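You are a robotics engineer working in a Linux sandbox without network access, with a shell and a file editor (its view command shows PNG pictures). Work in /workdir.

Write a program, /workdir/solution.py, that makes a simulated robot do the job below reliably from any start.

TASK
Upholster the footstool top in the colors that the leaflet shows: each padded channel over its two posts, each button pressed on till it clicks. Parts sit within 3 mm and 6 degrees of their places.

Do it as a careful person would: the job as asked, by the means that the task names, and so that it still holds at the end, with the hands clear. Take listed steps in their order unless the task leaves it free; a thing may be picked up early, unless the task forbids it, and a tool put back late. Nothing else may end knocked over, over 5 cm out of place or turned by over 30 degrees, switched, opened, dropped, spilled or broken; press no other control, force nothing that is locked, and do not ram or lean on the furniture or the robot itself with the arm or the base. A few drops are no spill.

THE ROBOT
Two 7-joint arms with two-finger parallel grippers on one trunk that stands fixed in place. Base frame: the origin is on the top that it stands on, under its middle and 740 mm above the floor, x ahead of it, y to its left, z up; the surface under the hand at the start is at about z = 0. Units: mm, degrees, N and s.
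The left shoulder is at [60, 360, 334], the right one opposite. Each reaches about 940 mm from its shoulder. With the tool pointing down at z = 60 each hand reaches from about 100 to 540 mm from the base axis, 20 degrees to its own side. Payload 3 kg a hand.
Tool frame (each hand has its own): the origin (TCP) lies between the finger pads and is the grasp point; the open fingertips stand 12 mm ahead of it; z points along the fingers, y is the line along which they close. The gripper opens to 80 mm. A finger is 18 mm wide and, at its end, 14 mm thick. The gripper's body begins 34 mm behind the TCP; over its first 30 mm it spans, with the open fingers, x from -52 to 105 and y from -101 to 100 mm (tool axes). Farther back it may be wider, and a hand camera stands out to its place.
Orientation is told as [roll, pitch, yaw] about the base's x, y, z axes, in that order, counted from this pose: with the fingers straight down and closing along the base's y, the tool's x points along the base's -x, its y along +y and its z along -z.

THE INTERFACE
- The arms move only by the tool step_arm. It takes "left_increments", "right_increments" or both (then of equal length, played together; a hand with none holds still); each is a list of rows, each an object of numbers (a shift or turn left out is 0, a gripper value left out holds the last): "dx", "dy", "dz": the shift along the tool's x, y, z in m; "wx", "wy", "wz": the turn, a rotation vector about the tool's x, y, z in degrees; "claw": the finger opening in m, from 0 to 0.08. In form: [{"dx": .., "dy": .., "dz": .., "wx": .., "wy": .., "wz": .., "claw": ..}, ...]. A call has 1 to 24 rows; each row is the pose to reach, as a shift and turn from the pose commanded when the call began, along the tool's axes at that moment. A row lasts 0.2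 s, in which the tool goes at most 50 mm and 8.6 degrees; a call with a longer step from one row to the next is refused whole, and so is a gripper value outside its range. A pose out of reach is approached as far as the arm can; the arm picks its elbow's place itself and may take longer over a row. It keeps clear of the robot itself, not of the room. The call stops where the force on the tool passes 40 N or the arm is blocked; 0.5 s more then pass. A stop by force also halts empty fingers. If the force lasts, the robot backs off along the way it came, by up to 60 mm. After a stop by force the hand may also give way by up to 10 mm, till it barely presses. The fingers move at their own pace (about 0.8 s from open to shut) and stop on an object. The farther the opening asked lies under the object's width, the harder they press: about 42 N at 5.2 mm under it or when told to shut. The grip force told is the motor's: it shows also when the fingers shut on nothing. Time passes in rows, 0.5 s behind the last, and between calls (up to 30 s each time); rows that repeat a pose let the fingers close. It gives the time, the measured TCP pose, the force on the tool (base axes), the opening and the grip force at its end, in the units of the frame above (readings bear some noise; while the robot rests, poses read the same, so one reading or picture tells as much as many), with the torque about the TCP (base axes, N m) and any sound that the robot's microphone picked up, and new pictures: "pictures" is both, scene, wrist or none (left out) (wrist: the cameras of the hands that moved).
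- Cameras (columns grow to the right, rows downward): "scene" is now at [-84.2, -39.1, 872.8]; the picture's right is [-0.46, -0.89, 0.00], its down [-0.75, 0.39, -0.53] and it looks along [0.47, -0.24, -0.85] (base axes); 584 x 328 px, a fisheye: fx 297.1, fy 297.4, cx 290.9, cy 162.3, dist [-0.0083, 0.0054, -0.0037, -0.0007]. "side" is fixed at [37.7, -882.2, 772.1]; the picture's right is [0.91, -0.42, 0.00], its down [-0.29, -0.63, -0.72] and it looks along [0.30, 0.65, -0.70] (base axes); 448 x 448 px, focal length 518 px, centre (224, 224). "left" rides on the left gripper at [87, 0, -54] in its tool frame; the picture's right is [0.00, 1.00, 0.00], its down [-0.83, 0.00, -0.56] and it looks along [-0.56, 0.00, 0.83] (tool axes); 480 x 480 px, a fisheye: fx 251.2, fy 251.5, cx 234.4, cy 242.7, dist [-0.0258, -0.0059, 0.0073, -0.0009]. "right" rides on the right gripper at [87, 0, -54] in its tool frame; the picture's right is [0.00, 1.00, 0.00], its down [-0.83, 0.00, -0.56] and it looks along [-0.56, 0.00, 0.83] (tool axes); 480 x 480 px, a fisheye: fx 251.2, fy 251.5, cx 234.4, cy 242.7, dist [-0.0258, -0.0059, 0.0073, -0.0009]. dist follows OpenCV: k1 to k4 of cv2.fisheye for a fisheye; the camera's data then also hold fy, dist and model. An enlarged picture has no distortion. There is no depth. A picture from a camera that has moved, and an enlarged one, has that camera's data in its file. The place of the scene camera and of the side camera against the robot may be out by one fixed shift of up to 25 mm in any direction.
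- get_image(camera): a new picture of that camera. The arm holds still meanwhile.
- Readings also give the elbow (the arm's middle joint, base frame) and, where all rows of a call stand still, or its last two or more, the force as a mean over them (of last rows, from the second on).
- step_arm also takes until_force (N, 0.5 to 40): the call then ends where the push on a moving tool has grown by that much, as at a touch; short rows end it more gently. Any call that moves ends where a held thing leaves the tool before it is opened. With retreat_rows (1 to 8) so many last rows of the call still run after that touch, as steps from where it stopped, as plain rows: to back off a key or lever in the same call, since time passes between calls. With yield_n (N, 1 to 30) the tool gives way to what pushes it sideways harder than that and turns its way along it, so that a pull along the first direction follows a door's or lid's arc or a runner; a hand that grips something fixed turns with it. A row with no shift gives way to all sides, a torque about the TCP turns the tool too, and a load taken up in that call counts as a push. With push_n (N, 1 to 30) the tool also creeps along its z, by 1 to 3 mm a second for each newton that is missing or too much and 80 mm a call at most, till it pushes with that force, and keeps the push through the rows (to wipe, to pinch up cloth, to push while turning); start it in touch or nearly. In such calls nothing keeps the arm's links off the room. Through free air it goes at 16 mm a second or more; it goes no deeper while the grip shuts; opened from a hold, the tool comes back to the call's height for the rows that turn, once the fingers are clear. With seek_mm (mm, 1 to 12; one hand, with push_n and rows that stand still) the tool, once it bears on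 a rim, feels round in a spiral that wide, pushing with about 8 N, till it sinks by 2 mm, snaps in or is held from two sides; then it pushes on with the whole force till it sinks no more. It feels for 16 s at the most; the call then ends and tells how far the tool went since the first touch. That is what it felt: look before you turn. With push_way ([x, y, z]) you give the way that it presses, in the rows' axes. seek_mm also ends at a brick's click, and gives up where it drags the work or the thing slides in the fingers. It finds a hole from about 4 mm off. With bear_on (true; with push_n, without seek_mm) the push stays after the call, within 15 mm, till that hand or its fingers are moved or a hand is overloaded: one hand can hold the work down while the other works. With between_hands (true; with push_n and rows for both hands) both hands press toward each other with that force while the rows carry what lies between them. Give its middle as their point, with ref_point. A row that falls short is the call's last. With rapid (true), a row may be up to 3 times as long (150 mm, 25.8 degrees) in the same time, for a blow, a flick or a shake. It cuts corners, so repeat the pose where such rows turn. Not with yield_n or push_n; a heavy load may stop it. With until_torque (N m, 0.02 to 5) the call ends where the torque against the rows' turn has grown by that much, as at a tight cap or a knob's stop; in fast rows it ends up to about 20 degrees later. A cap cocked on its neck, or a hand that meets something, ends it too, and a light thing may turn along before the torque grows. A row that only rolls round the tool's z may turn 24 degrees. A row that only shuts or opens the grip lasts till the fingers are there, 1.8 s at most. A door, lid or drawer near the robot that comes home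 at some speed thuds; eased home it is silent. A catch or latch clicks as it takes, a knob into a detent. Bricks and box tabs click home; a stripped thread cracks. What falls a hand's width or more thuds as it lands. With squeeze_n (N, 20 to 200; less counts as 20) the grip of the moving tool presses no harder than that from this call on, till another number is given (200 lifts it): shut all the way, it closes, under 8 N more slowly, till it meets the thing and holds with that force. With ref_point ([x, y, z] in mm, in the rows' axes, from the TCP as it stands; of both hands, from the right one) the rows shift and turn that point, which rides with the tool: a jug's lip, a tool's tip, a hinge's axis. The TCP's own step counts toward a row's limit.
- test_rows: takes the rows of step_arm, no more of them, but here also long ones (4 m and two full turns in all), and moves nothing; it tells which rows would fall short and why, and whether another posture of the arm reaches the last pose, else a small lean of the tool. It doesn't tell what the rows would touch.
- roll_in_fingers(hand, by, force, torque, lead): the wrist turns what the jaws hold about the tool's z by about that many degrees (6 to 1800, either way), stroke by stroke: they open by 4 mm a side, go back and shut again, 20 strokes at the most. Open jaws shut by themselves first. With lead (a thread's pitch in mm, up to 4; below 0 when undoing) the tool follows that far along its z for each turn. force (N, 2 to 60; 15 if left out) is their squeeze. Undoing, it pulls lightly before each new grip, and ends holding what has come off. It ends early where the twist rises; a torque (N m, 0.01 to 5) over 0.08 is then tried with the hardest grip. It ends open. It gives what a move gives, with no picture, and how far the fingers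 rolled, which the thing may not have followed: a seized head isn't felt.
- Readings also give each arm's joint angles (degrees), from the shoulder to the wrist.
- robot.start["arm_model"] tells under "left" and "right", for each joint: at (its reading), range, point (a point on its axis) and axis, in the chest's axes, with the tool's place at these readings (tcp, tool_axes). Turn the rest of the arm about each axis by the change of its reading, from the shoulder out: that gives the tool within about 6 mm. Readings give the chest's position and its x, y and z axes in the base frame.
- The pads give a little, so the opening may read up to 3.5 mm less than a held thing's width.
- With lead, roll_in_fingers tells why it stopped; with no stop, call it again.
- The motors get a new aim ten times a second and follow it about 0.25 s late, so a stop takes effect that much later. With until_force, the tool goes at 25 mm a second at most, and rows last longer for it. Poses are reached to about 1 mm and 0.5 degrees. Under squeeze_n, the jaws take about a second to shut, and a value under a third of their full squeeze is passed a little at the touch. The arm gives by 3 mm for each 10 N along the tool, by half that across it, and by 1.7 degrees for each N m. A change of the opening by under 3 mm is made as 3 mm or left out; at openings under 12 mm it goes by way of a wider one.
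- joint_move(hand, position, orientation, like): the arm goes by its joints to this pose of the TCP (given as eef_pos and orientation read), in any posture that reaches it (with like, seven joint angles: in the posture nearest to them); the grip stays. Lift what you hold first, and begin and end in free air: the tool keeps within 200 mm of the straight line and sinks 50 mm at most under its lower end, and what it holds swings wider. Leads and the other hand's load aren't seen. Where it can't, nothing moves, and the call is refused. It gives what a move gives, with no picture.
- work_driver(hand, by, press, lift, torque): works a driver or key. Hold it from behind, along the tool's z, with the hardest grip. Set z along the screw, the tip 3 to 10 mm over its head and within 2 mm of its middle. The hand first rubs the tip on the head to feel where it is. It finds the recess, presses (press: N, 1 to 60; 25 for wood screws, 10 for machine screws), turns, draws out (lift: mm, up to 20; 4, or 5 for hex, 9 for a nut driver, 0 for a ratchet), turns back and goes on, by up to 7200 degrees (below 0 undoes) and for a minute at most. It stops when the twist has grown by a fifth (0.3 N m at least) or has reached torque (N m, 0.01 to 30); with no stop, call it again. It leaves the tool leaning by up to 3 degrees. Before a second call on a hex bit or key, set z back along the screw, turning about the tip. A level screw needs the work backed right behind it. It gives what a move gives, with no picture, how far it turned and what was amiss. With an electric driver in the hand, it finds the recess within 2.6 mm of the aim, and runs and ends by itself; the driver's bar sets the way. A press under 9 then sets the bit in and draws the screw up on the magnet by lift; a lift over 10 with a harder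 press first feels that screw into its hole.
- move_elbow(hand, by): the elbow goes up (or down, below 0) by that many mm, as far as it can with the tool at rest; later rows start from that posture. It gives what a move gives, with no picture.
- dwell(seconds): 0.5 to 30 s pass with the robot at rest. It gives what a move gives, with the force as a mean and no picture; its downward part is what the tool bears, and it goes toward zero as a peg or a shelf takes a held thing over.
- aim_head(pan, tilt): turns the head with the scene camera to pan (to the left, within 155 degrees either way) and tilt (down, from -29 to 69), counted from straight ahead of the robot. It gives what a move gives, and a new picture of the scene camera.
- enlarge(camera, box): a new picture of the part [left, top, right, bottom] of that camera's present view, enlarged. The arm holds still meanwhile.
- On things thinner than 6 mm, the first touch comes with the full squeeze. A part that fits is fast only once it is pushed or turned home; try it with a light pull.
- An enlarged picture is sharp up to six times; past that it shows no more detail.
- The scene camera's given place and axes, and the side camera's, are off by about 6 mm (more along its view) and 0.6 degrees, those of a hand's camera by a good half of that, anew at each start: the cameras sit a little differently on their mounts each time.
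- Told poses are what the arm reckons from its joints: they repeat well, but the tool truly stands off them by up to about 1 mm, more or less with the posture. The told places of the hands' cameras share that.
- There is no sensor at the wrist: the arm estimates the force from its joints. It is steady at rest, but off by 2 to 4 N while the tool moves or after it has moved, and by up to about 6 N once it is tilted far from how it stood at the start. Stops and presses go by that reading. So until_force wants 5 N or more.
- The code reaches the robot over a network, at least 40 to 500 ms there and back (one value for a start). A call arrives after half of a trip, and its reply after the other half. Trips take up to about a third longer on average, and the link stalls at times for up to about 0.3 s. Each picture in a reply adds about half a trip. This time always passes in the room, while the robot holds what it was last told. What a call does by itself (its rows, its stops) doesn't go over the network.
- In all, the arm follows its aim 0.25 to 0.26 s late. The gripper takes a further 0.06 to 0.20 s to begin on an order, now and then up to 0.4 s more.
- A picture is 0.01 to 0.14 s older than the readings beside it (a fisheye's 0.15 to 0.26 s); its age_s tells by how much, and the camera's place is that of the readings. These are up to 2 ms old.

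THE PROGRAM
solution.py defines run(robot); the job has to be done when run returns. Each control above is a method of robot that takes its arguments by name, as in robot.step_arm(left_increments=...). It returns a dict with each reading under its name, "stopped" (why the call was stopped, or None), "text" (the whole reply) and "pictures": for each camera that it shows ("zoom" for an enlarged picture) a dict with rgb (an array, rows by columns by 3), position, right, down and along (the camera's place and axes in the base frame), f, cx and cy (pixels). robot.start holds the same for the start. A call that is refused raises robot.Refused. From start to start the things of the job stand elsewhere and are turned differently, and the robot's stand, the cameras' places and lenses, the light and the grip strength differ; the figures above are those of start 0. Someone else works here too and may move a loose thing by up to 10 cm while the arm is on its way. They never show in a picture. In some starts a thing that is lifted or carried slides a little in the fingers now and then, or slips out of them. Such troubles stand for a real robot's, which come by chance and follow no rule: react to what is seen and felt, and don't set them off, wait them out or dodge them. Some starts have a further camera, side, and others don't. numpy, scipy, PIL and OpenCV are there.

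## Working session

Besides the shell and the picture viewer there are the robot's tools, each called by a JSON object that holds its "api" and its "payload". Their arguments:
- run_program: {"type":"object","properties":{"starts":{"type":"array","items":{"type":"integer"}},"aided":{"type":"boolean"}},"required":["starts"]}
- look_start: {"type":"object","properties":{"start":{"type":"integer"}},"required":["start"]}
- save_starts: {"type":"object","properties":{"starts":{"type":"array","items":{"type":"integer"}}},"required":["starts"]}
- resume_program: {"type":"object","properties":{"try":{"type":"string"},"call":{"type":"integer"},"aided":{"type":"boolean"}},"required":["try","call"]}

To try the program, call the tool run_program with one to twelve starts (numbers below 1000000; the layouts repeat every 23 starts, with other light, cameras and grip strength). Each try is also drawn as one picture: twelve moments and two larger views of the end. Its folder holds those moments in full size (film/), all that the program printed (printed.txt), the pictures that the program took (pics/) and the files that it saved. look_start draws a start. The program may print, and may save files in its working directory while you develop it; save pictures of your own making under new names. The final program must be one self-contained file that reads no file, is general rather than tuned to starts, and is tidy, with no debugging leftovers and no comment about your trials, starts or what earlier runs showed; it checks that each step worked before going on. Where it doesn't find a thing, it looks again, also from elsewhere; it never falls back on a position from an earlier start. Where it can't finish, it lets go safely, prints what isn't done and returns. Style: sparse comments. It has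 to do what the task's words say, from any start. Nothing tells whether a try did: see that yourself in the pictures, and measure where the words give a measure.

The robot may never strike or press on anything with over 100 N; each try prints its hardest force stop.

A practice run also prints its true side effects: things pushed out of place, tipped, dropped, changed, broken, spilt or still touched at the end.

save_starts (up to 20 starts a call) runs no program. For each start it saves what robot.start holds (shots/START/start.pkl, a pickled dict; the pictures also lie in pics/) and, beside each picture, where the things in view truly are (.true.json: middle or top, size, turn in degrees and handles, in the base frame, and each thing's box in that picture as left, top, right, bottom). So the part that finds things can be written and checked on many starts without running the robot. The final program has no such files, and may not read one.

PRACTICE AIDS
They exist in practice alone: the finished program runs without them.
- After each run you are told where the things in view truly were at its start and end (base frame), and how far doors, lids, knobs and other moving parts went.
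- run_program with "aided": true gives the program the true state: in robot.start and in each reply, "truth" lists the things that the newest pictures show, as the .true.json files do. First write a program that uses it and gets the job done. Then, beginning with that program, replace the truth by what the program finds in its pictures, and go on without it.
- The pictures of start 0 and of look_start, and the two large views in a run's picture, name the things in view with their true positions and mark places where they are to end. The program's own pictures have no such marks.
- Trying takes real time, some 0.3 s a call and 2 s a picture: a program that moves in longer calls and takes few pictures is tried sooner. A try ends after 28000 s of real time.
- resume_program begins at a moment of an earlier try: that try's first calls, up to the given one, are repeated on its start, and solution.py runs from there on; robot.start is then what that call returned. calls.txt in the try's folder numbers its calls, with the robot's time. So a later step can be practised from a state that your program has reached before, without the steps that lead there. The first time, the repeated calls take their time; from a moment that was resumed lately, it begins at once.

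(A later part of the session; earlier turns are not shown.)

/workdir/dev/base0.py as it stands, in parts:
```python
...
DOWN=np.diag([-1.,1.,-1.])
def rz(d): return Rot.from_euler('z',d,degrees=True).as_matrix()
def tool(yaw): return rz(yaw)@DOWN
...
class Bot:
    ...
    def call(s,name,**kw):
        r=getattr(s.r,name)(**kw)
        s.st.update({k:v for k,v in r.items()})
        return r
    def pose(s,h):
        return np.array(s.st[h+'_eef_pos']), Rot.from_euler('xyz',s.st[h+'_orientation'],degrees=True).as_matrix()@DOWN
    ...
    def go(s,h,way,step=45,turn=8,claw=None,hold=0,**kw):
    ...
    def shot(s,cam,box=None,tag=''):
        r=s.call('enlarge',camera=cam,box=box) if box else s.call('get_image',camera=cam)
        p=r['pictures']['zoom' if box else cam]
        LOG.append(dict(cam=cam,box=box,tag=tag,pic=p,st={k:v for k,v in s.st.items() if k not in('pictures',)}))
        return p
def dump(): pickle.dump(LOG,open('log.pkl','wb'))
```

View /workdir/v/a.png

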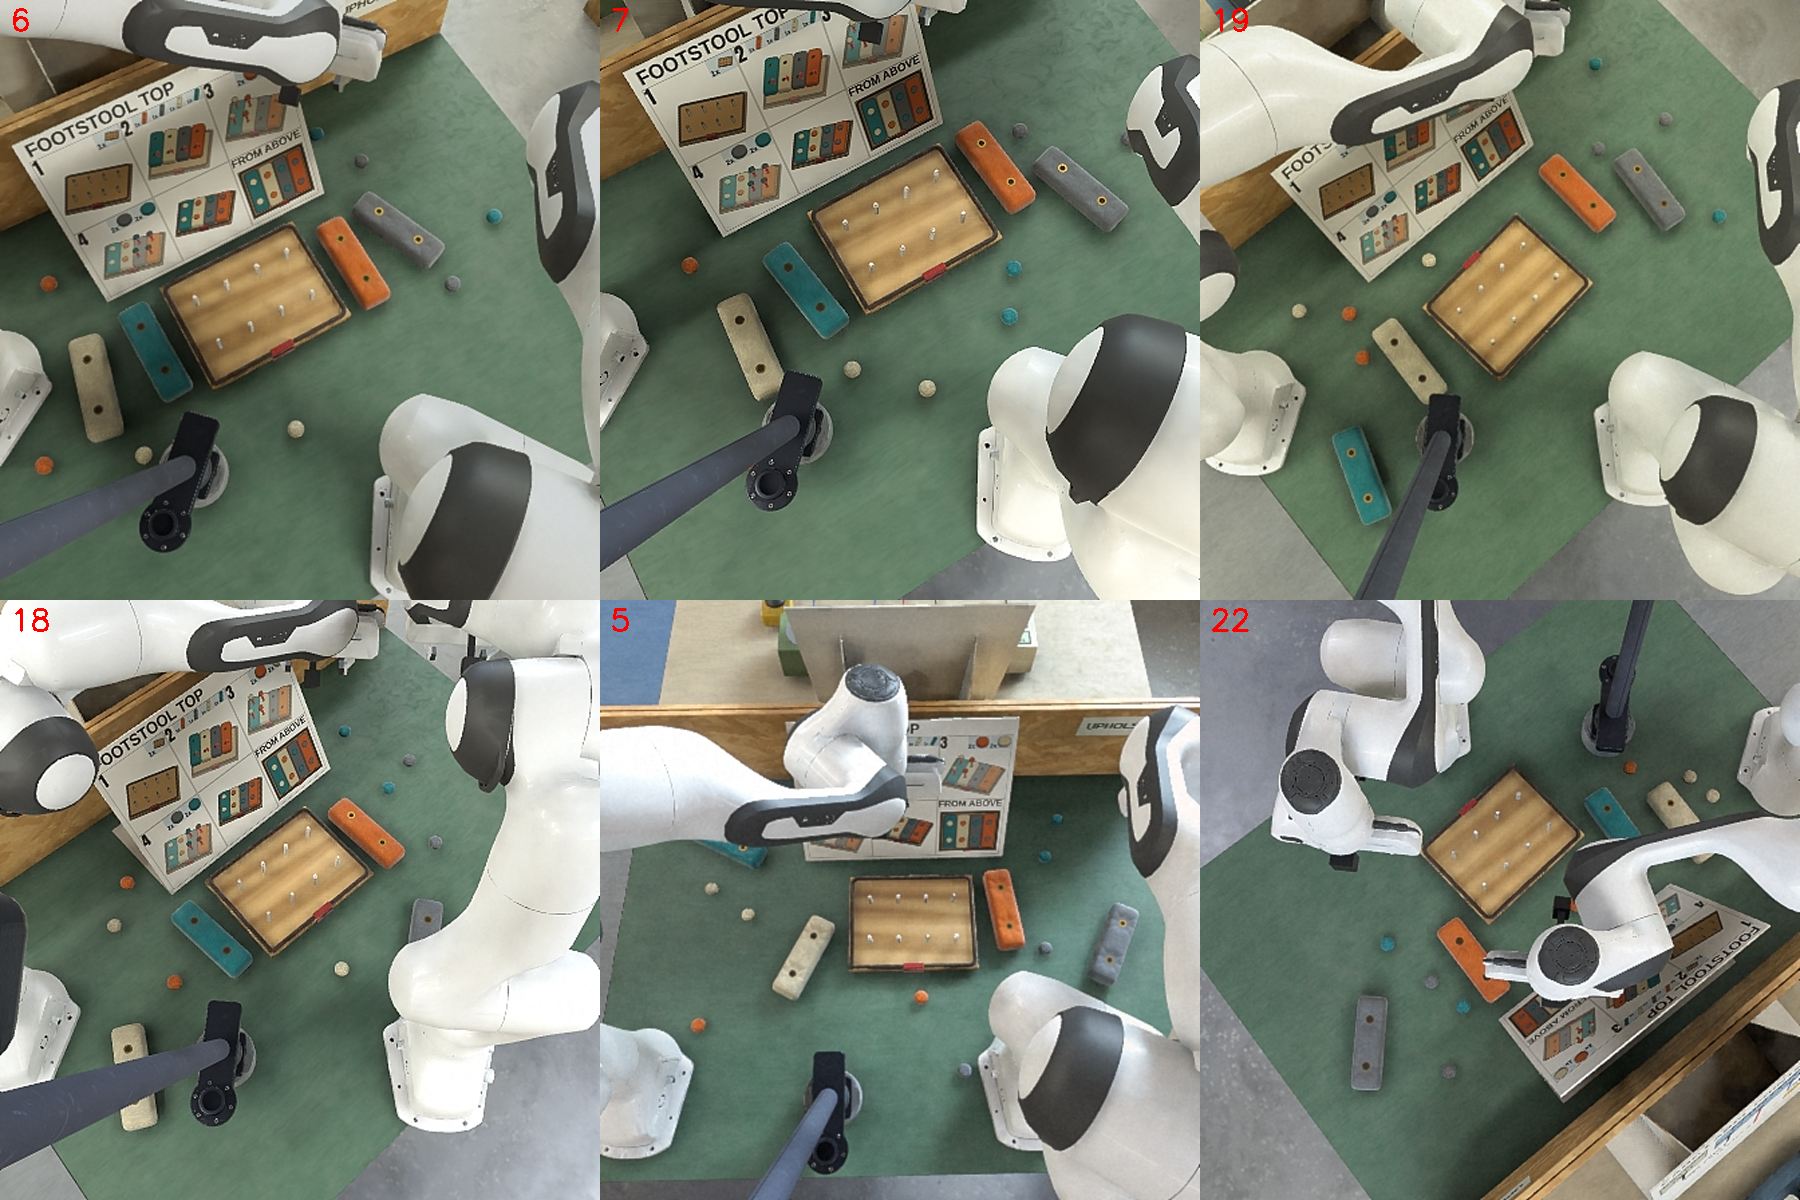

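```bash
cd /workdir; python3 - <<'E'
import pickle, json, numpy as np, cv2
L=pickle.load(open('runs/005_start20/log.pkl','rb'))
ims=[l['pic']['rgb'][:,:,::-1] for l in L]
for i,l in enumerate(L): print(i,l['cam'],l['pic']['position'],l['pic']['along'])
cv2.imwrite('v/a.png',np.vstack([np.hstack([ims[k] for k in (1,5,7)]),np.hstack([ims[k] for k in (8,10,11)]),np.hstack([ims[k] for k in (12,6,4)])]))
cv2.imwrite('v/b.png',np.hstack(ims[13:16]))
E
```

```text
0 right [ 278.1 -285.4  206.3] [ 0.307  -0.4738 -0.8254]
1 right [ 278.1 -285.5  206.4] [ 0.3074 -0.4731 -0.8257]
2 right [ 278.  -285.5  206.4] [ 0.3075 -0.4732 -0.8256]
3 right [ 278.  -285.5  206.3] [ 0.3075 -0.4732 -0.8256]
4 right [ 350.7 -348.1  144.5] [ 5.635e-01  4.000e-04 -8.261e-01]
5 right [ 350.7 -348.1  144.5] [ 5.635e-01  3.000e-04 -8.261e-01]
6 right [ 350.2 -347.8   84.6] [ 5.635e-01  3.000e-04 -8.261e-01]
7 right [ 350.2 -347.8   84.6] [ 5.635e-01  3.000e-04 -8.261e-01]
8 left [244.4 249.1 299.1] [-0.4076 -0.5473 -0.731 ]
9 side [  -5.9 -177.1 1110.6] [ 0.3184  0.137  -0.938 ]
10 left [240.2 241.5 395.8] [-0.6595 -0.6616 -0.357 ]
11 left [329.5  78.2 303.8] [-0.8853 -0.1549 -0.4384]
12 left [187.6 254.2 345.4] [-0.3024 -0.5824 -0.7546]
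13 scene [-9.280e+01 -1.000e-01  8.585e+02] [ 3.636e-01 -1.000e-04 -9.316e-01]
14 scene [-160.    67.2  858.5] [-1.000e-04  3.638e-01 -9.315e-01]
15 scene [-218.3   33.6  858.5] [-0.3152  0.1817 -0.9315]
```

View /workdir/v/a.png

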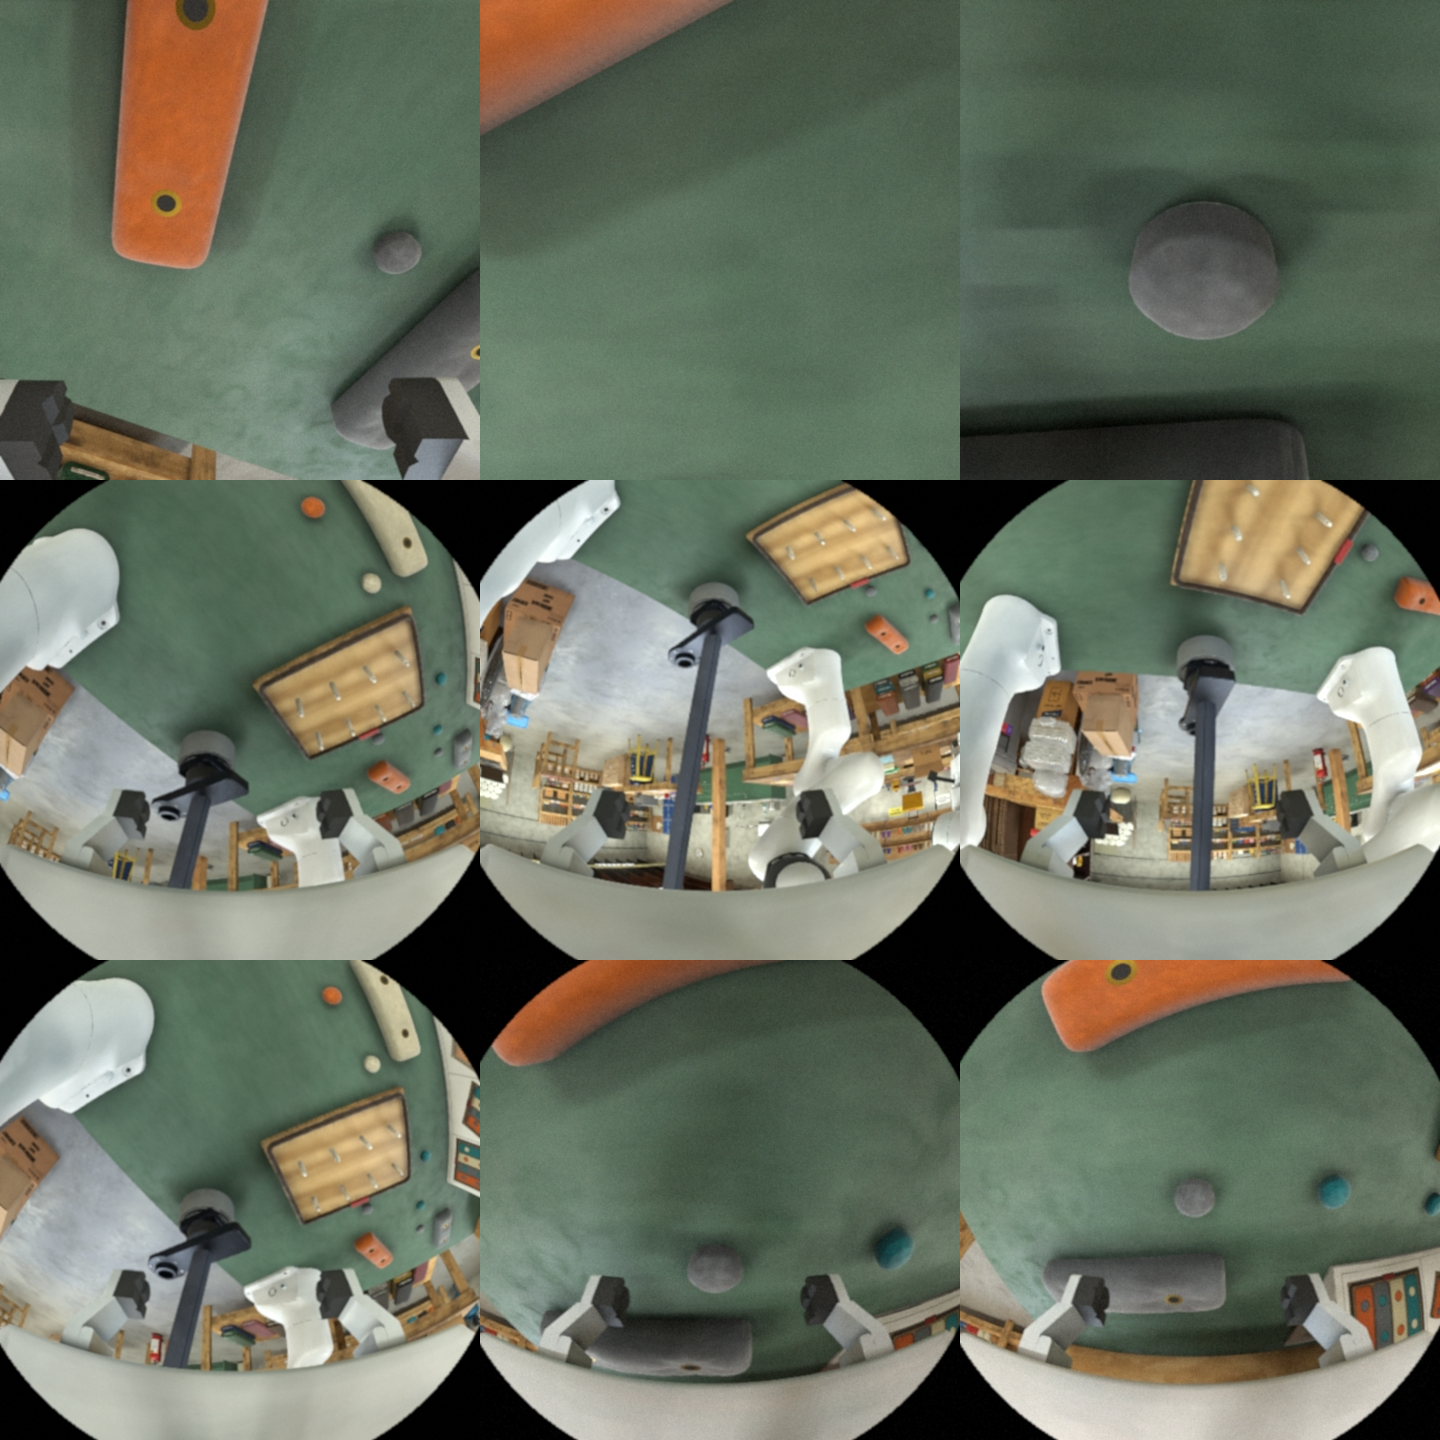

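View /workdir/v/b.png

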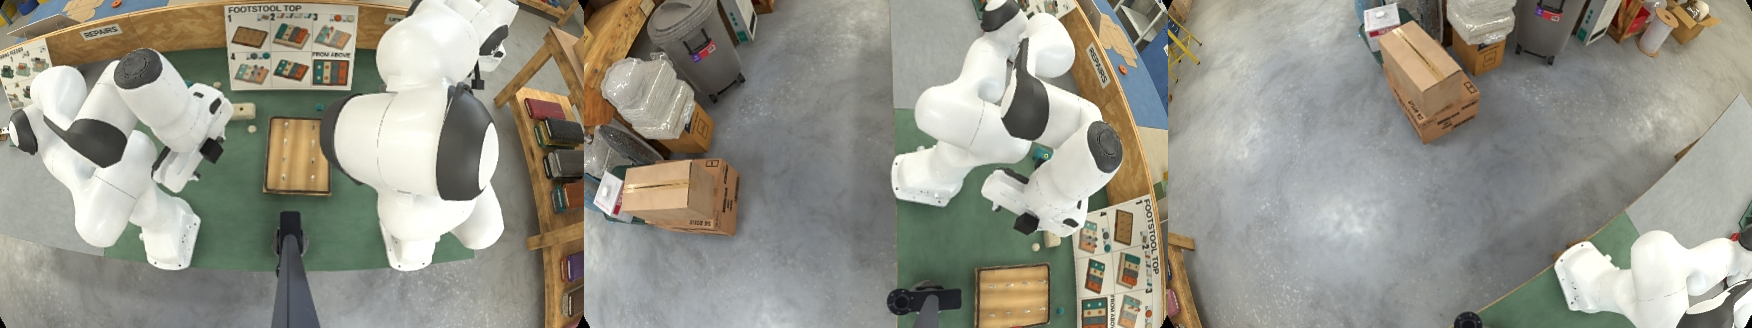

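```bash
cd /workdir; cat > dev/cam.py <<'E'
import numpy as np, cv2, pickle
from scipy.spatial.transform import Rotation as Rot
class View:
    def __init__(s,p):
        s.rgb=p['rgb']; s.c=np.array(p['position'],float)
        A=np.array([p['right'],p['down'],p['along']],float).T
        u,_,vt=np.linalg.svd(A); s.R=u@vt
        s.f=np.array([p['f'],p.get('fy',p['f'])]); s.o=np.array([p['cx'],p['cy']])
        s.k=p['dist'] if p.get('model')=='fisheye' else None
    def project(s,P):
        q=(np.asarray(P,float)-s.c)@s.R
        if s.k is None: return q[...,:2]/q[...,2:]*s.f+s.o
        r=np.hypot(q[...,0],q[...,1])+1e-9; t=np.arctan2(r,q[...,2]); t2=t*t
        d=t*(1+t2*(s.k[0]+t2*(s.k[1]+t2*(s.k[2]+t2*s.k[3]))))
        return q[...,:2]*(d/r)[...,None]*s.f+s.o
    def rays(s,px):
        m=(np.asarray(px,float)-s.o)/s.f
        if s.k is None: q=np.concatenate([m,np.ones(m.shape[:-1]+(1,))],-1)
        else:
            d=np.linalg.norm(m,axis=-1)+1e-9; t=d.copy()
            for _ in range(8):
                t2=t*t; t=d/(1+t2*(s.k[0]+t2*(s.k[1]+t2*(s.k[2]+t2*s.k[3]))))
            q=np.concatenate([m*(np.sin(t)/d)[...,None],np.cos(t)[...,None]],-1)
        q=q@s.R.T; return q/np.linalg.norm(q,axis=-1,keepdims=True)
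    def onz(s,px,z):
        r=s.rays(px); return s.c+r*((z-s.c[2])/r[...,2:])
def tri(vs,pxs):
    A=np.zeros((3,3));b=np.zeros(3)
    for v,p in zip(vs,pxs):
        r=v.rays(p); M=np.eye(3)-np.outer(r,r); A+=M; b+=M@v.c
    return np.linalg.solve(A,b)
def circ(x,y,z,r,n=48):
    a=np.linspace(0,2*np.pi,n); return np.c_[x+r*np.cos(a),y+r*np.sin(a),np.full(n,z)]
def draw(im,v,P,col,k=1,off=(0,0)):
    px=((v.project(P)-off+.5)*k-.5)
    cv2.polylines(im,[np.round(px*16).astype(np.int32)],False,col,1,cv2.LINE_AA,4)
E
python3 - <<'E'
import sys; sys.path.insert(0,'/workdir/dev')
from cam import *
L=pickle.load(open('/workdir/runs/005_start20/log.pkl','rb'))
out=[]
def rect(x0,x1,y0,y1,z): return np.array([[x0,y0,z],[x1,y0,z],[x1,y1,z],[x0,y1,z],[x0,y0,z]],float)
def dens(P): return np.concatenate([np.linspace(P[i],P[i+1],10) for i in range(len(P)-1)])
for k in (8,10,11,9,13,14):
    v=View(L[k]['pic']); c=v.project([0,0,80]); o=np.clip(np.round(c-70).astype(int),0,np.array(v.rgb.shape[1::-1])-140)
    im=cv2.resize(v.rgb[o[1]:o[1]+140,o[0]:o[0]+140,::-1],None,fx=3.5,fy=3.5,interpolation=cv2.INTER_CUBIC)
    im=np.clip(255*(im/255.)**.7,0,255).astype(np.uint8)
    for P in (circ(0,0,0,50),circ(0,0,40,50),dens(rect(-100,60,-28,28,100))): draw(im,v,P,(0,0,255),3.5,o)
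    for sx,sy in((-15,-15),(15,15),(15,-15),(-15,15)): draw(im,v,np.linspace([sx,sy,100],[sx,sy,400],20),(0,255,255),3.5,o)
    out.append(im)
cv2.imwrite('/workdir/v/a.png',np.vstack([np.hstack(out[:3]),np.hstack(out[3:])]))
E
```

```text
(no output)
```

View /workdir/v/a.png

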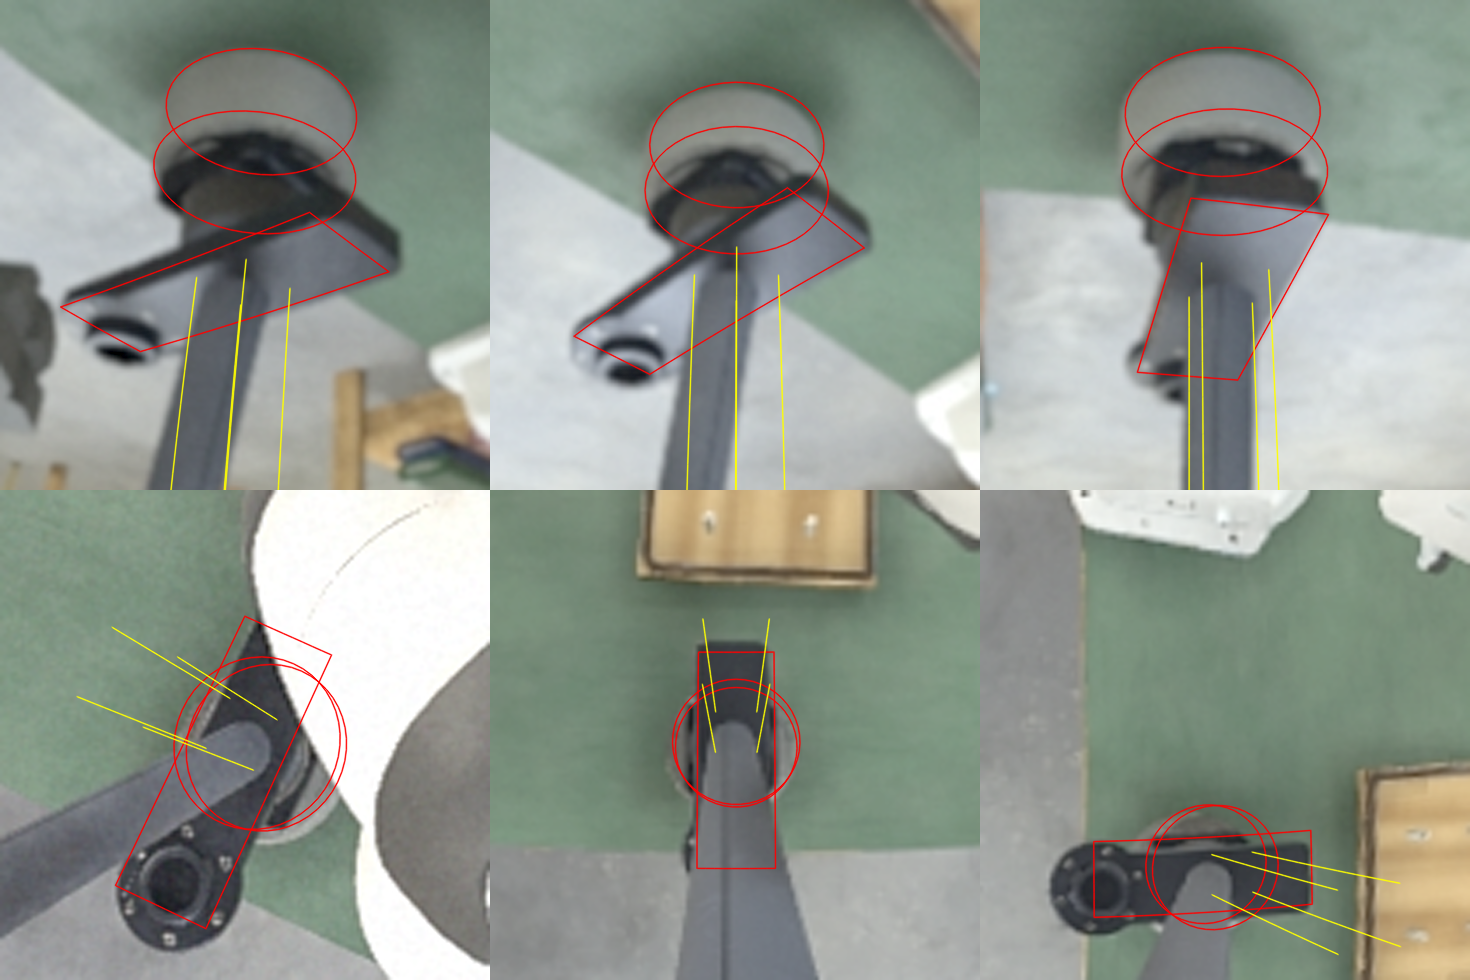

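```bash
cd /workdir; cat > dev/kin0.py <<'E'
class Chain:
    def __init__(s,m,chest):
        s.at=np.radians(m['at']); s.lo,s.hi=np.radians(m['range']).T
        s.pt=np.array(m['point'])+chest; s.ax=np.array(m['axis']); s.ax/=np.linalg.norm(s.ax,axis=1)[:,None]
        s.tcp=np.array(m['tcp'])+chest; s.R=np.array(m['tool_axes']).T
        s.K=np.array([np.cross(np.eye(3),a) for a in s.ax])
    def frames(s,q):
        n=len(q); R=np.tile(np.eye(3),(n,1,1)); t=np.zeros((n,3)); out=[]
        for j in range(7):
            d=(q[:,j]-s.at[j])[:,None,None]
            M=np.eye(3)+np.sin(d)*s.K[j]+(1-np.cos(d))*(s.K[j]@s.K[j])
            t=t+(R@(s.pt[j]-M@s.pt[j])[...,None])[...,0]; R=R@M; out.append((R,t))
        return out
    def fk(s,q):
        R,t=s.frames(q)[-1]; return R@s.tcp+t,R@s.R
    def ik(s,q,p,Rt,it=40,margin=.05):
        q=q.copy()
        for _ in range(it):
            F=s.frames(q); R,t=F[-1]; x=R@s.tcp+t
            e=np.c_[p-x,200*Rot.from_matrix(Rt@(R@s.R).transpose(0,2,1)).as_rotvec()]
            A=np.stack([R@s.ax[j] for j,(R,t) in enumerate(F)],1); P=np.stack([R@s.pt[j]+t for j,(R,t) in enumerate(F)],1)
            J=np.concatenate([np.cross(A,x[:,None]-P),200*A],2)
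            for k in range(2):
                d=(J@np.linalg.solve(J.transpose(0,2,1)@J+100*np.eye(6),e[...,None]))[...,0]
                J=J*~(((q<=s.lo+margin)&(d<0))|((q>=s.hi-margin)&(d>0)))[...,None]
            d/=np.maximum(1,np.abs(d).max(1,keepdims=True)/.4)
            q=np.clip(q+d,s.lo+margin,s.hi-margin)
        return q,np.linalg.norm(e,axis=1)
E
python3 - <<'E'
import sys,time; sys.path.insert(0,'/workdir/dev')
from cam import *
exec(open('/workdir/dev/base0.py').read()); exec(open('/workdir/dev/kin0.py').read())
L=pickle.load(open('/workdir/runs/005_start20/log.pkl','rb'))
st=L[0]['st']
C={h:Chain(st['arm_model'][h],st['chest position']) for h in('left','right')}
for l in L[::2]:
    for h in C:
        p,R=C[h].fk(np.radians([l['st'][h+'_joint angles']]))
        print(h,np.round(p[0]-l['st'][h+'_eef_pos'],1),np.round(Rot.from_matrix(R[0]@DOWN).as_euler('xyz',degrees=True)-l['st'][h+'_orientation'],1),end=' | ')
    print()
rng=np.random.default_rng(0)
for h,p,yaw in (('right',(169,-335,15),0),('left',(64,196,15),-90),('left',(135,263,15),-50),('right',(310,-350,25),-69)):
    c=C[h]; t=time.time()
    q,e=c.ik(rng.uniform(c.lo,c.hi,(300,7)),np.array(p,float),tool(yaw))
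    q=q[e<.5]; print(h,p,len(q),time.time()-t)
    el=c.frames(q)[3]; el=el[0]@c.pt[3]+el[1]
    o=np.argsort(-el[:,2])
    for i in o[::max(1,len(o)//12)]: print(np.round(np.degrees(q[i])),np.round(el[i]))
E
```

```text
left [0.2 0.1 0. ] [-0.  0. -0.] | right [-0.   0.5  0.3] [ 0. -0.  0.] | 
left [0.3 0.5 0. ] [ 0.1  0.  -0. ] | right [-0.6  0.1  0.1] [-0.  -0.  -0.1] | 
left [0.3 0.4 0. ] [ 0.1  0.  -0. ] | right [-0.   1.1 -0.1] [0.1 0.1 0.1] | 
left [0.3 0.5 0. ] [ 0.1  0.  -0. ] | right [ 0.2  1.2 -0.1] [0.  0.  0.1] | 
left [0.  0.7 0. ] [0. 0. 0.] | right [0.4 0.6 0.2] [-0.1 -0.   0. ] | 
left [-0.   0.7 -0.2] [-0.1  0.   0. ] | right [-0.1 -0.2  0.2] [-0.1 -0.1 -0.1] | 
left [ 0.1  0.4 -0. ] [-0.  -0.1  0.1] | right [0.4 0.5 0.2] [-0. -0.  0.] | 
left [-0.4  0.4 -0.3] [-0.   0.  -0.1] | right [-0.1  0.3  0. ] [ 0.  -0.1  0. ] | 
right (169, -335, 15) 0 0.07320094108581543
left (64, 196, 15) 137 0.07308793067932129
[  51.   18.   15.  168. -140.    7.  115.] [152. 213. 611.]
[ -48.  -18.  161.  169.  137.    8. -113.] [-35. 216. 611.]
[ -47.  -18.  161.  169.  137.    8. -112.] [-36. 216. 611.]
[ -44.  -18.  158.  170.  135.    9. -110.] [-43. 220. 610.]
[ -39.  -19.  155.  170.  133.   11. -106.] [-52. 226. 610.]
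[ 102.   18.   -2.  164.  161.    2. -151.] [ 27. 187. 609.]
[ -32.  -19.  151.  171.  131.   12. -102.] [-63. 234. 609.]
[ -32.  -19.  151.  171.  131.   12. -102.] [-63. 234. 609.]
[ -32.  -19.  151.  171.  131.   12. -102.] [-63. 234. 609.]
[ 148.   19.  -29.  171.  131.   12. -102.] [-63. 234. 609.]
[  30.   19.   29.  171. -130.   12.   99.] [189. 240. 609.]
[  30.   19.   29.  171. -130.   12.   99.] [189. 240. 609.]
[-150.  -19. -151.  171. -130.   12.   99.] [190. 240. 609.]
left (135, 263, 15) 20 0.07255196571350098
[  79.   17.  -10.  171.  159.    8. -140.] [105. 197. 613.]
[  79.   17.  -10.  171.  159.    8. -140.] [105. 197. 613.]
[  79.   17.  -10.  171.  159.    8. -140.] [105. 197. 613.]
[  79.   17.  -10.  171.  159.    8. -140.] [105. 197. 613.]
[  79.   17.  -10.  171.  159.    8. -140.] [105. 197. 613.]
[  79.   17.  -10.  171.  159.    8. -140.] [105. 197. 613.]
[  79.   17.  -10.  171.  159.    8. -140.] [105. 197. 613.]
[  79.   17.  -10.  171.  159.    8. -140.] [105. 197. 613.]
[  79.   17.  -10.  171.  159.    8. -140.] [105. 197. 613.]
[  77.   17.   -9.  171.  161.    8. -143.] [111. 199. 613.]
[  77.   17.   -9.  171.  161.    8. -143.] [111. 199. 613.]
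[  77.   17.   -9.  171.  161.    8. -143.] [112. 199. 613.]
[  77.   17.   -9.  171.  161.    8. -143.] [112. 199. 613.]
[  77.   17.   -9.  171.  161.    8. -143.] [112. 199. 613.]
[  77.   17.   -9.  171.  161.    8. -143.] [112. 199. 613.]
[  77.   17.   -9.  171.  161.    8. -143.] [112. 199. 613.]
[  77.   17.   -9.  171.  161.    8. -143.] [112. 199. 613.]
[  77.   17.   -9.  171.  161.    8. -143.] [112. 199. 613.]
[  77.   17.   -9.  171.  161.    8. -143.] [112. 199. 613.]
[  77.   17.   -9.  171.  161.    8. -143.] [112. 199. 613.]
right (310, -350, 25) 124 0.07120442390441895
[ 24.  16.  -1. 164.  98.   0.  -7.] [ 211. -294.  616.]
[  -5.   16.  -12.  163. -101.   -3. -206.] [ 225. -391.  614.]
[  -5.   16.  -12.  163. -101.   -4. -206.] [ 225. -391.  614.]
[  -5.   16.  -12.  163. -101.   -4. -206.] [ 225. -391.  614.]
[  3.  17.  18. 162. 105.  -5. -16.] [ 228. -326.  612.]
[ -3.  19.  21. 158. 119.  -8. -33.] [ 238. -339.  607.]
[ -3.  20.  19. 155. 130.  -9. -46.] [ 244. -343.  604.]
[ -1.  21.  10. 150. 157.  -9. -80.] [ 251. -348.  599.]
[   5.   21.   -8.  150. -161.   -9. -133.] [ 252. -356.  598.]
[-73. -53. 113. 168. 104.  49.  10.] [ 54. -77. 498.]
[-64. -71. 113. 170. 110.  67.  15.] [ -7. -49. 407.]
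[-60. -78. 114. 170. 112.  75.  18.] [-32. -48. 364.]
[-56. -86. 116. 171. 115.  82.  21.] [-55. -54. 318.]
```

```bash
cd /workdir; cat dev/base0.py dev/kin0.py > solution.py; cat >> solution.py <<'E'
def jm(b,h,c,q):
    p,R=c.fk(np.radians([q])); t0=b.st['time']
    try:
        r=b.call('joint_move',hand=h,position=p[0].tolist(),orientation=Rot.from_matrix(R[0]@DOWN).as_euler('xyz',degrees=True).tolist(),like=list(map(float,q)))
        print('jm',np.round(q),np.round(p[0],1),r[h+'_eef_pos'],r[h+'_joint angles'],round(r['time']-t0,1),r['stopped'])
    except b.r.Refused as e: print('refused',np.round(q),np.round(p[0]),e)
def run(robot):
    b=Bot(robot); st=robot.start
    C={h:Chain(st['arm_model'][h],st['chest position']) for h in('left','right')}
    p,_=b.pose('left'); b.go('left',[((p[0],p[1],380),0),((400,450,380),0)])
    p,_=b.pose('right'); b.go('right',[((p[0],p[1],330),0),((400,-450,330),0)])
    for P in [(-59,54),(4,84),(-8,81),(68,52),(68,72),(76,-83),(65,-99),(97,-28),(169,-335),(44,-239),(135,263),(125,267),(64,196),(-53,226),(226,340),(-76,145),(99,-74)]:
        for h in C:
            if (h=='right' and P[1]>80 and P[0]<60): continue
            p0,R0=b.pose(h); s=''
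            for yaw in range(0,360,30):
                d=R0.T@(np.array([*P,15])-p0)/1000; w=Rot.from_matrix(R0.T@tool(yaw)).as_rotvec(degrees=True)
                t=robot.test_rows(**{h+'_increments':[dict(dx=d[0],dy=d[1],dz=d[2],wx=w[0],wy=w[1],wz=w[2])]})['text']
                s+='A' if 'another posture of the arm reaches' in t else 'L' if 'lean' in t else '.' if 'short' in t else 'D'
                if yaw==90: tt=t
            print(P,h,s,tt[:230])
    T=lambda yaw,tilt: rz(yaw)@Rot.from_euler('y',-tilt,degrees=True).as_matrix()@DOWN
    b.go('left',[((350,130,200),0)]); 
    b.go('right',[((400,-300,300),45),((350,-120,250),T(90,50))],hold=2); b.shot('right'); b.shot('right',[140,120,340,320])
    b.go('left',[((350,130,200),-90)],hold=2); b.shot('right'); b.shot('right',[140,120,340,320])
    b.go('left',[((350,130,200),-90)],hold=5,claw=26); b.shot('right',[190,200,290,300])
    b.go('left',[((350,130,200),0)],hold=2); b.shot('right',[190,200,290,300])
    b.go('right',[((400,-300,300),45),((400,-400,300),0)])
    c=C['left']
    jm(b,'left',c,[40,5,10,140,-10,35,40])
    print(b.st['text'])
    jm(b,'left',c,[40,5,10,140,-10,35,50])
    jm(b,'left',c,[51,10,15,150,-70,20,80])
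    jm(b,'left',c,[51,0,15,165,-140,-5,115])
    jm(b,'left',c,[51,12,15,168,-140,2,115])
    jm(b,'left',c,[40,5,10,140,-10,35,-150])
    dump()
E
```

```text
(no output)
```

{"api": "run_program", "payload": {"starts": [20]}}

```text
start 20: the program ran to its end; ended at 128 s after 380 calls; force stops 0; side effects: none; picture: runs/006_start20/film.png
truly, at the start (base frame, mm): footstool board middle [274.0, -26.0, 25.0], turned -2.0 degrees; padded channel middle [481.0, 404.0, 16.0], turned -118.0 degrees; padded channel middle [423.0, 202.0, 16.0], turned -177.0 degrees; padded channel middle [527.0, -407.0, 16.0], turned 6.0 degrees; padded channel middle [289.0, -340.0, 16.0], turned 21.0 degrees; covered button middle [542.0, 261.0, 7.0], turned -89.0 degrees; covered button middle [361.0, 123.0, 7.0], turned 12.0 degrees; covered button middle [342.0, 446.0, 7.0], turned 126.0 degrees; covered button middle [341.0, 239.0, 7.0], turned 80.0 degrees; covered button middle [433.0, -246.0, 7.0], turned 77.0 degrees; covered button middle [446.0, -98.0, 7.0], turned -38.0 degrees; covered button middle [438.0, -348.0, 7.0], turned 45.0 degrees; covered button middle [286.0, -169.0, 7.0], turned 53.0 degrees; leaflet middle [616.0, -2.0, 133.0], turned -89.0 degrees; wiring chart middle [861.0, 0.0, 195.0], turned 90.0 degrees
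truly, at the end (base frame, mm): footstool board middle [274.0, -26.0, 25.0], turned -2.0 degrees; padded channel middle [481.0, 404.0, 16.0], turned -118.0 degrees; padded channel middle [423.0, 202.0, 16.0], turned -177.0 degrees; padded channel middle [527.0, -407.0, 16.0], turned 6.0 degrees; padded channel middle [289.0, -340.0, 16.0], turned 21.0 degrees; covered button middle [542.0, 261.0, 7.0], turned -89.0 degrees; covered button middle [361.0, 123.0, 7.0], turned 12.0 degrees; covered button middle [342.0, 446.0, 7.0], turned 126.0 degrees; covered button middle [341.0, 239.0, 7.0], turned 80.0 degrees; covered button middle [433.0, -246.0, 7.0], turned 77.0 degrees; covered button middle [446.0, -98.0, 7.0], turned -38.0 degrees; covered button middle [438.0, -348.0, 7.0], turned 45.0 degrees; covered button middle [286.0, -169.0, 7.0], turned 53.0 degrees; leaflet middle [616.0, -2.0, 133.0], turned -89.0 degrees
t AA.AAAA..AA. right hand would fall short: row 1 (row 1: the arm would meet the robot's body; short by 377.0 mm and 59.0 degrees; another posture of the arm reaches the last pose)
left -> [350. 130. 200.] [350.4, 129.9, 200.0] [0.1, 0.0, -0.1] [0.1, 2.6, 1.4] 80.0 [30.0, -18.0, 9.1, 159.9, 4.4, 38.0, 35.2] 94.1
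right -> [ 350. -120.  250.] [350.8, -120.0, 249.9] [0.3, -50.0, 89.8] [-1.1, 0.6, -1.5] 80.0 [62.4, -33.7, -34.5, 167.8, 61.7, 27.9, -114.4] 98.2
left -> [350. 130. 200.] [350.3, 130.2, 199.8] [-0.1, 0.0, -89.8] [-0.2, 0.9, 2.0] 80.0 [42.7, -17.8, -4.8, 160.0, -2.3, 37.9, -49.8] 102.4
left -> [350. 130. 200.] [350.3, 130.2, 199.7] [-0.1, 0.0, -89.8] [-0.3, 0.8, 2.0] 25.4 [42.7, -17.8, -4.7, 160.0, -2.3, 37.9, -49.7] 105.1
left -> [350. 130. 200.] [350.2, 129.8, 199.9] [0.0, 0.0, -0.3] [-0.9, 3.4, 1.2] 25.4 [30.7, -17.9, 8.5, 160.0, 4.2, 37.8, 35.1] 109.0
right -> [ 400. -400.  300.] [399.4, -399.4, 299.8] [0.0, -0.1, -0.2] [-1.0, 0.0, 0.1] 80.0 [-10.7, -35.6, 4.0, 157.4, 2.7, 58.1, -8.7] 113.2
jm [ 40   5  10 140 -10  35  40] [377.3  -8.4 168.3] [377.2, -9.0, 168.0] [33.5, 5.2, 16.4, 139.8, -11.5, 35.4, 41.1] 1.6 None
time: 114.8
left_eef_pos: [377.2, -9.0, 168.0]
left_orientation: [4.2, -3.0, -18.3]
left_contact_force: [0.5, 1.4, -1.1]
left_torque: [-0.09, 0.05, -0.17]
left_gripper_width: 25.4
left_grasp_force: 0.0
left_joint angles: [33.5, 5.2, 16.4, 139.8, -11.5, 35.4, 41.1]
left_elbow: [136.8, 281.0, 641.1]
right_eef_pos: [399.3, -399.7, 299.9]
right_orientation: [-0.1, -0.1, -0.1]
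right_contact_force: [-0.5, -0.5, 0.4]
right_torque: [0.19, -0.04, 0.3]
right_gripper_width: 80.0
right_grasp_force: 0.0
right_joint angles: [-10.7, -35.6, 4.0, 157.4, 2.6, 58.1, -8.7]
right_elbow: [-54.1, -333.1, 639.1]
chest position: [0.1, 0.3, 334.0]
chest axes: [[1.0, -0.0001, 0.0], [0.0001, 1.0, 0.0], [0.0, 0.0, 1.0]]
head pan, tilt: [-6.3, 60.6]
jm [ 40   5  10 140 -10  35  50] [377.3  -8.4 168.3] [377.3, -9.0, 168.0] [34.0, 5.2, 15.9, 139.9, -10.9, 35.1, 51.0] 1.2 None
jm [ 51  10  15 150 -70  20  80] [215.3 -38.2  91.7] [214.6, -38.5, 91.6] [49.3, 10.1, 16.8, 149.9, -70.7, 20.5, 80.6] 2.4 None
jm [  51    0   15  165 -140   -5  115] [ 93.7 118.2  87.6] [93.6, 118.7, 88.0] [46.3, 0.0, 20.2, 164.7, -141.9, -5.2, 117.3] 2.6 None
refused [  51   12   15  168 -140    2  115] [ 68. 178.  36.] it found no way there; nothing moved
jm [  40    5   10  140  -10   35 -150] [377.3  -8.4 168.3] [377.6, -8.3, 168.3] [38.7, 5.0, 11.2, 140.0, -10.7, 35.0, -149.4] 7.4 None
```

```bash
cd /workdir; head -32 runs/006_start20/printed.txt | sed 's/hand would fall short: row 1 (row 1://'; python3 - <<'E'
import sys; sys.path.insert(0,'/workdir/dev')
from cam import *
L=pickle.load(open('/workdir/runs/006_start20/log.pkl','rb'))
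ims=[l['pic']['rgb'][:,:,::-1] for l in L]
cv2.imwrite('v/a.png',np.vstack([np.hstack(ims[:3]),np.hstack(ims[3:])]))
E
```

```text
left -> [400. 450. 380.] [399.8, 449.6, 380.2] [-0.1, 0.0, -0.1] [-0.2, 0.8, 1.2] 80.0 [9.2, -40.0, -20.1, 146.2, -13.3, 72.5, -2.5] 3.6
right -> [ 400. -450.  330.] [399.4, -449.9, 330.1] [0.0, -0.2, 0.1] [0.3, -1.1, 1.4] 80.0 [-14.3, -35.6, -0.5, 152.8, -0.3, 62.6, -14.6] 5.3
(-59, 54) left ............ left  joint 2, 4 at its end (1 is at the shoulder); short by 495.0 mm and 63.0 degrees; no clear posture reaches the last pose from here)
(-59, 54) right ............ right  the arm would meet the robot's body; short by 554.0 mm and 67.0 degrees; no clear posture reaches the last pose from here)
(4, 84) left ....A.....A. left  joint 2, 4 at its end (1 is at the shoulder); short by 435.0 mm and 60.0 degrees; no clear posture reaches the last pose from here; it does with the tool turned by [-30.0, 0.0, 0.0] degree
(-8, 81) left ..A.....A... left  joint 2, 4 at its end (1 is at the shoulder); short by 445.0 mm and 61.0 degrees; no clear posture reaches the last pose from here; it does with the tool turned by [-30.0, 0.0, 0.0] degree
(68, 52) left A.....AA.... left  the arm would meet the robot's body; short by 398.0 mm and 56.0 degrees; no clear posture reaches the last pose from here)
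(68, 52) right A.....AA.... right  joint 2, 4 at its end (1 is at the shoulder); short by 425.0 mm and 56.0 degrees; no clear posture reaches the last pose from here)
(68, 72) left A..A..AAAA.. left  joint 2, 4 at its end (1 is at the shoulder); short by 391.0 mm and 56.0 degrees; another posture of the arm reaches the last pose)
(68, 72) right A..A..AAAA.. right  joint 2, 4 at its end (1 is at the shoulder); short by 422.0 mm and 54.0 degrees; another posture of the arm reaches the last pose)
(76, -83) left A..AAAA..A.. left  the arm would meet the robot's body; short by 197.0 mm and 25.0 degrees; another posture of the arm reaches the last pose)
(76, -83) right A..AAAA..A.. right  the arm would meet the robot's body; short by 399.0 mm and 62.0 degrees; another posture of the arm reaches the last pose)
(65, -99) left A..AAAA..A.. left  the arm would meet the robot's body; short by 217.0 mm and 26.0 degrees; another posture of the arm reaches the last pose)
(65, -99) right A.AAAAA..A.A right  the arm would meet the robot's body; short by 405.0 mm and 63.0 degrees; another posture of the arm reaches the last pose)
(97, -28) left .A..AAAA..A. left  joint 2, 4 at its end (1 is at the shoulder); short by 349.0 mm and 47.0 degrees; no clear posture reaches the last pose from here)
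(97, -28) right .A..AAAA..A. right  the arm would meet the robot's body; short by 394.0 mm and 58.0 degrees; no clear posture reaches the last pose from here)
(169, -335) left ............ left  the arm would meet the other arm; short by 187.0 mm and 19.0 degrees; no clear posture reaches the last pose from here)
(169, -335) right ............ right  the arm would meet the robot's body; short by 248.0 mm and 55.0 degrees; no clear posture reaches the last pose from here)
(44, -239) left ............ left  the arm would meet the robot's body; short by 220.0 mm and 23.0 degrees; no clear posture reaches the last pose from here)
(44, -239) right ............ right  the arm would meet the robot's body; short by 363.0 mm and 63.0 degrees; no clear posture reaches the last pose from here)
(135, 263) left ............ left  joint 4 at its end (1 is at the shoulder); short by 288.0 mm and 53.0 degrees; no clear posture reaches the last pose from here)
(135, 263) right ............ right  the arm would meet the robot's body; short by 35.0 mm and 4.0 degrees; no clear posture reaches the last pose from here)
(125, 267) left ............ left  joint 2, 4 at its end (1 is at the shoulder); short by 292.0 mm and 53.0 degrees; no clear posture reaches the last pose from here)
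(125, 267) right ............ right  the arm would meet the robot's body; short by 46.0 mm and 5.0 degrees; no clear posture reaches the last pose from here)
(64, 196) left ...AA....... left  joint 2, 4 at its end (1 is at the shoulder); short by 356.0 mm and 58.0 degrees; another posture of the arm reaches the last pose)
(64, 196) right ..AAA....... right  the arm would meet the robot's body; short by 184.0 mm and 21.0 degrees; another posture of the arm reaches the last pose)
(-53, 226) left ............ left  joint 2, 4 at its end (1 is at the shoulder); short by 433.0 mm and 62.0 degrees; no clear posture reaches the last pose from here; it does with the tool turned by [15.0, 0.0, 0.0] degrees
(226, 340) left .....AAA.... left  the arm would meet the robot's body; short by 213.0 mm and 46.0 degrees; no clear posture reaches the last pose from here)
(226, 340) right .....DDA.... right  the arm would meet the robot's body; short by 75.0 mm and 8.0 degrees; no clear posture reaches the last pose from here)
(-76, 145) left AAAAAAAAAAAA left  joint 2, 4 at its end (1 is at the shoulder); short by 475.0 mm and 64.0 degrees; another posture of the arm reaches the last pose)
(99, -74) left A..AAAA..AA. left  the arm would meet the robot's body; short by 182.0 mm and 23.0 degrees; another posture of the arm reaches the last pose)
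(99, -74) right AA.AAAA..AA. right  the arm would meet the robot's body; short by 377.0 mm and 59.0 degrees; another posture of the arm reaches the last pose)
```

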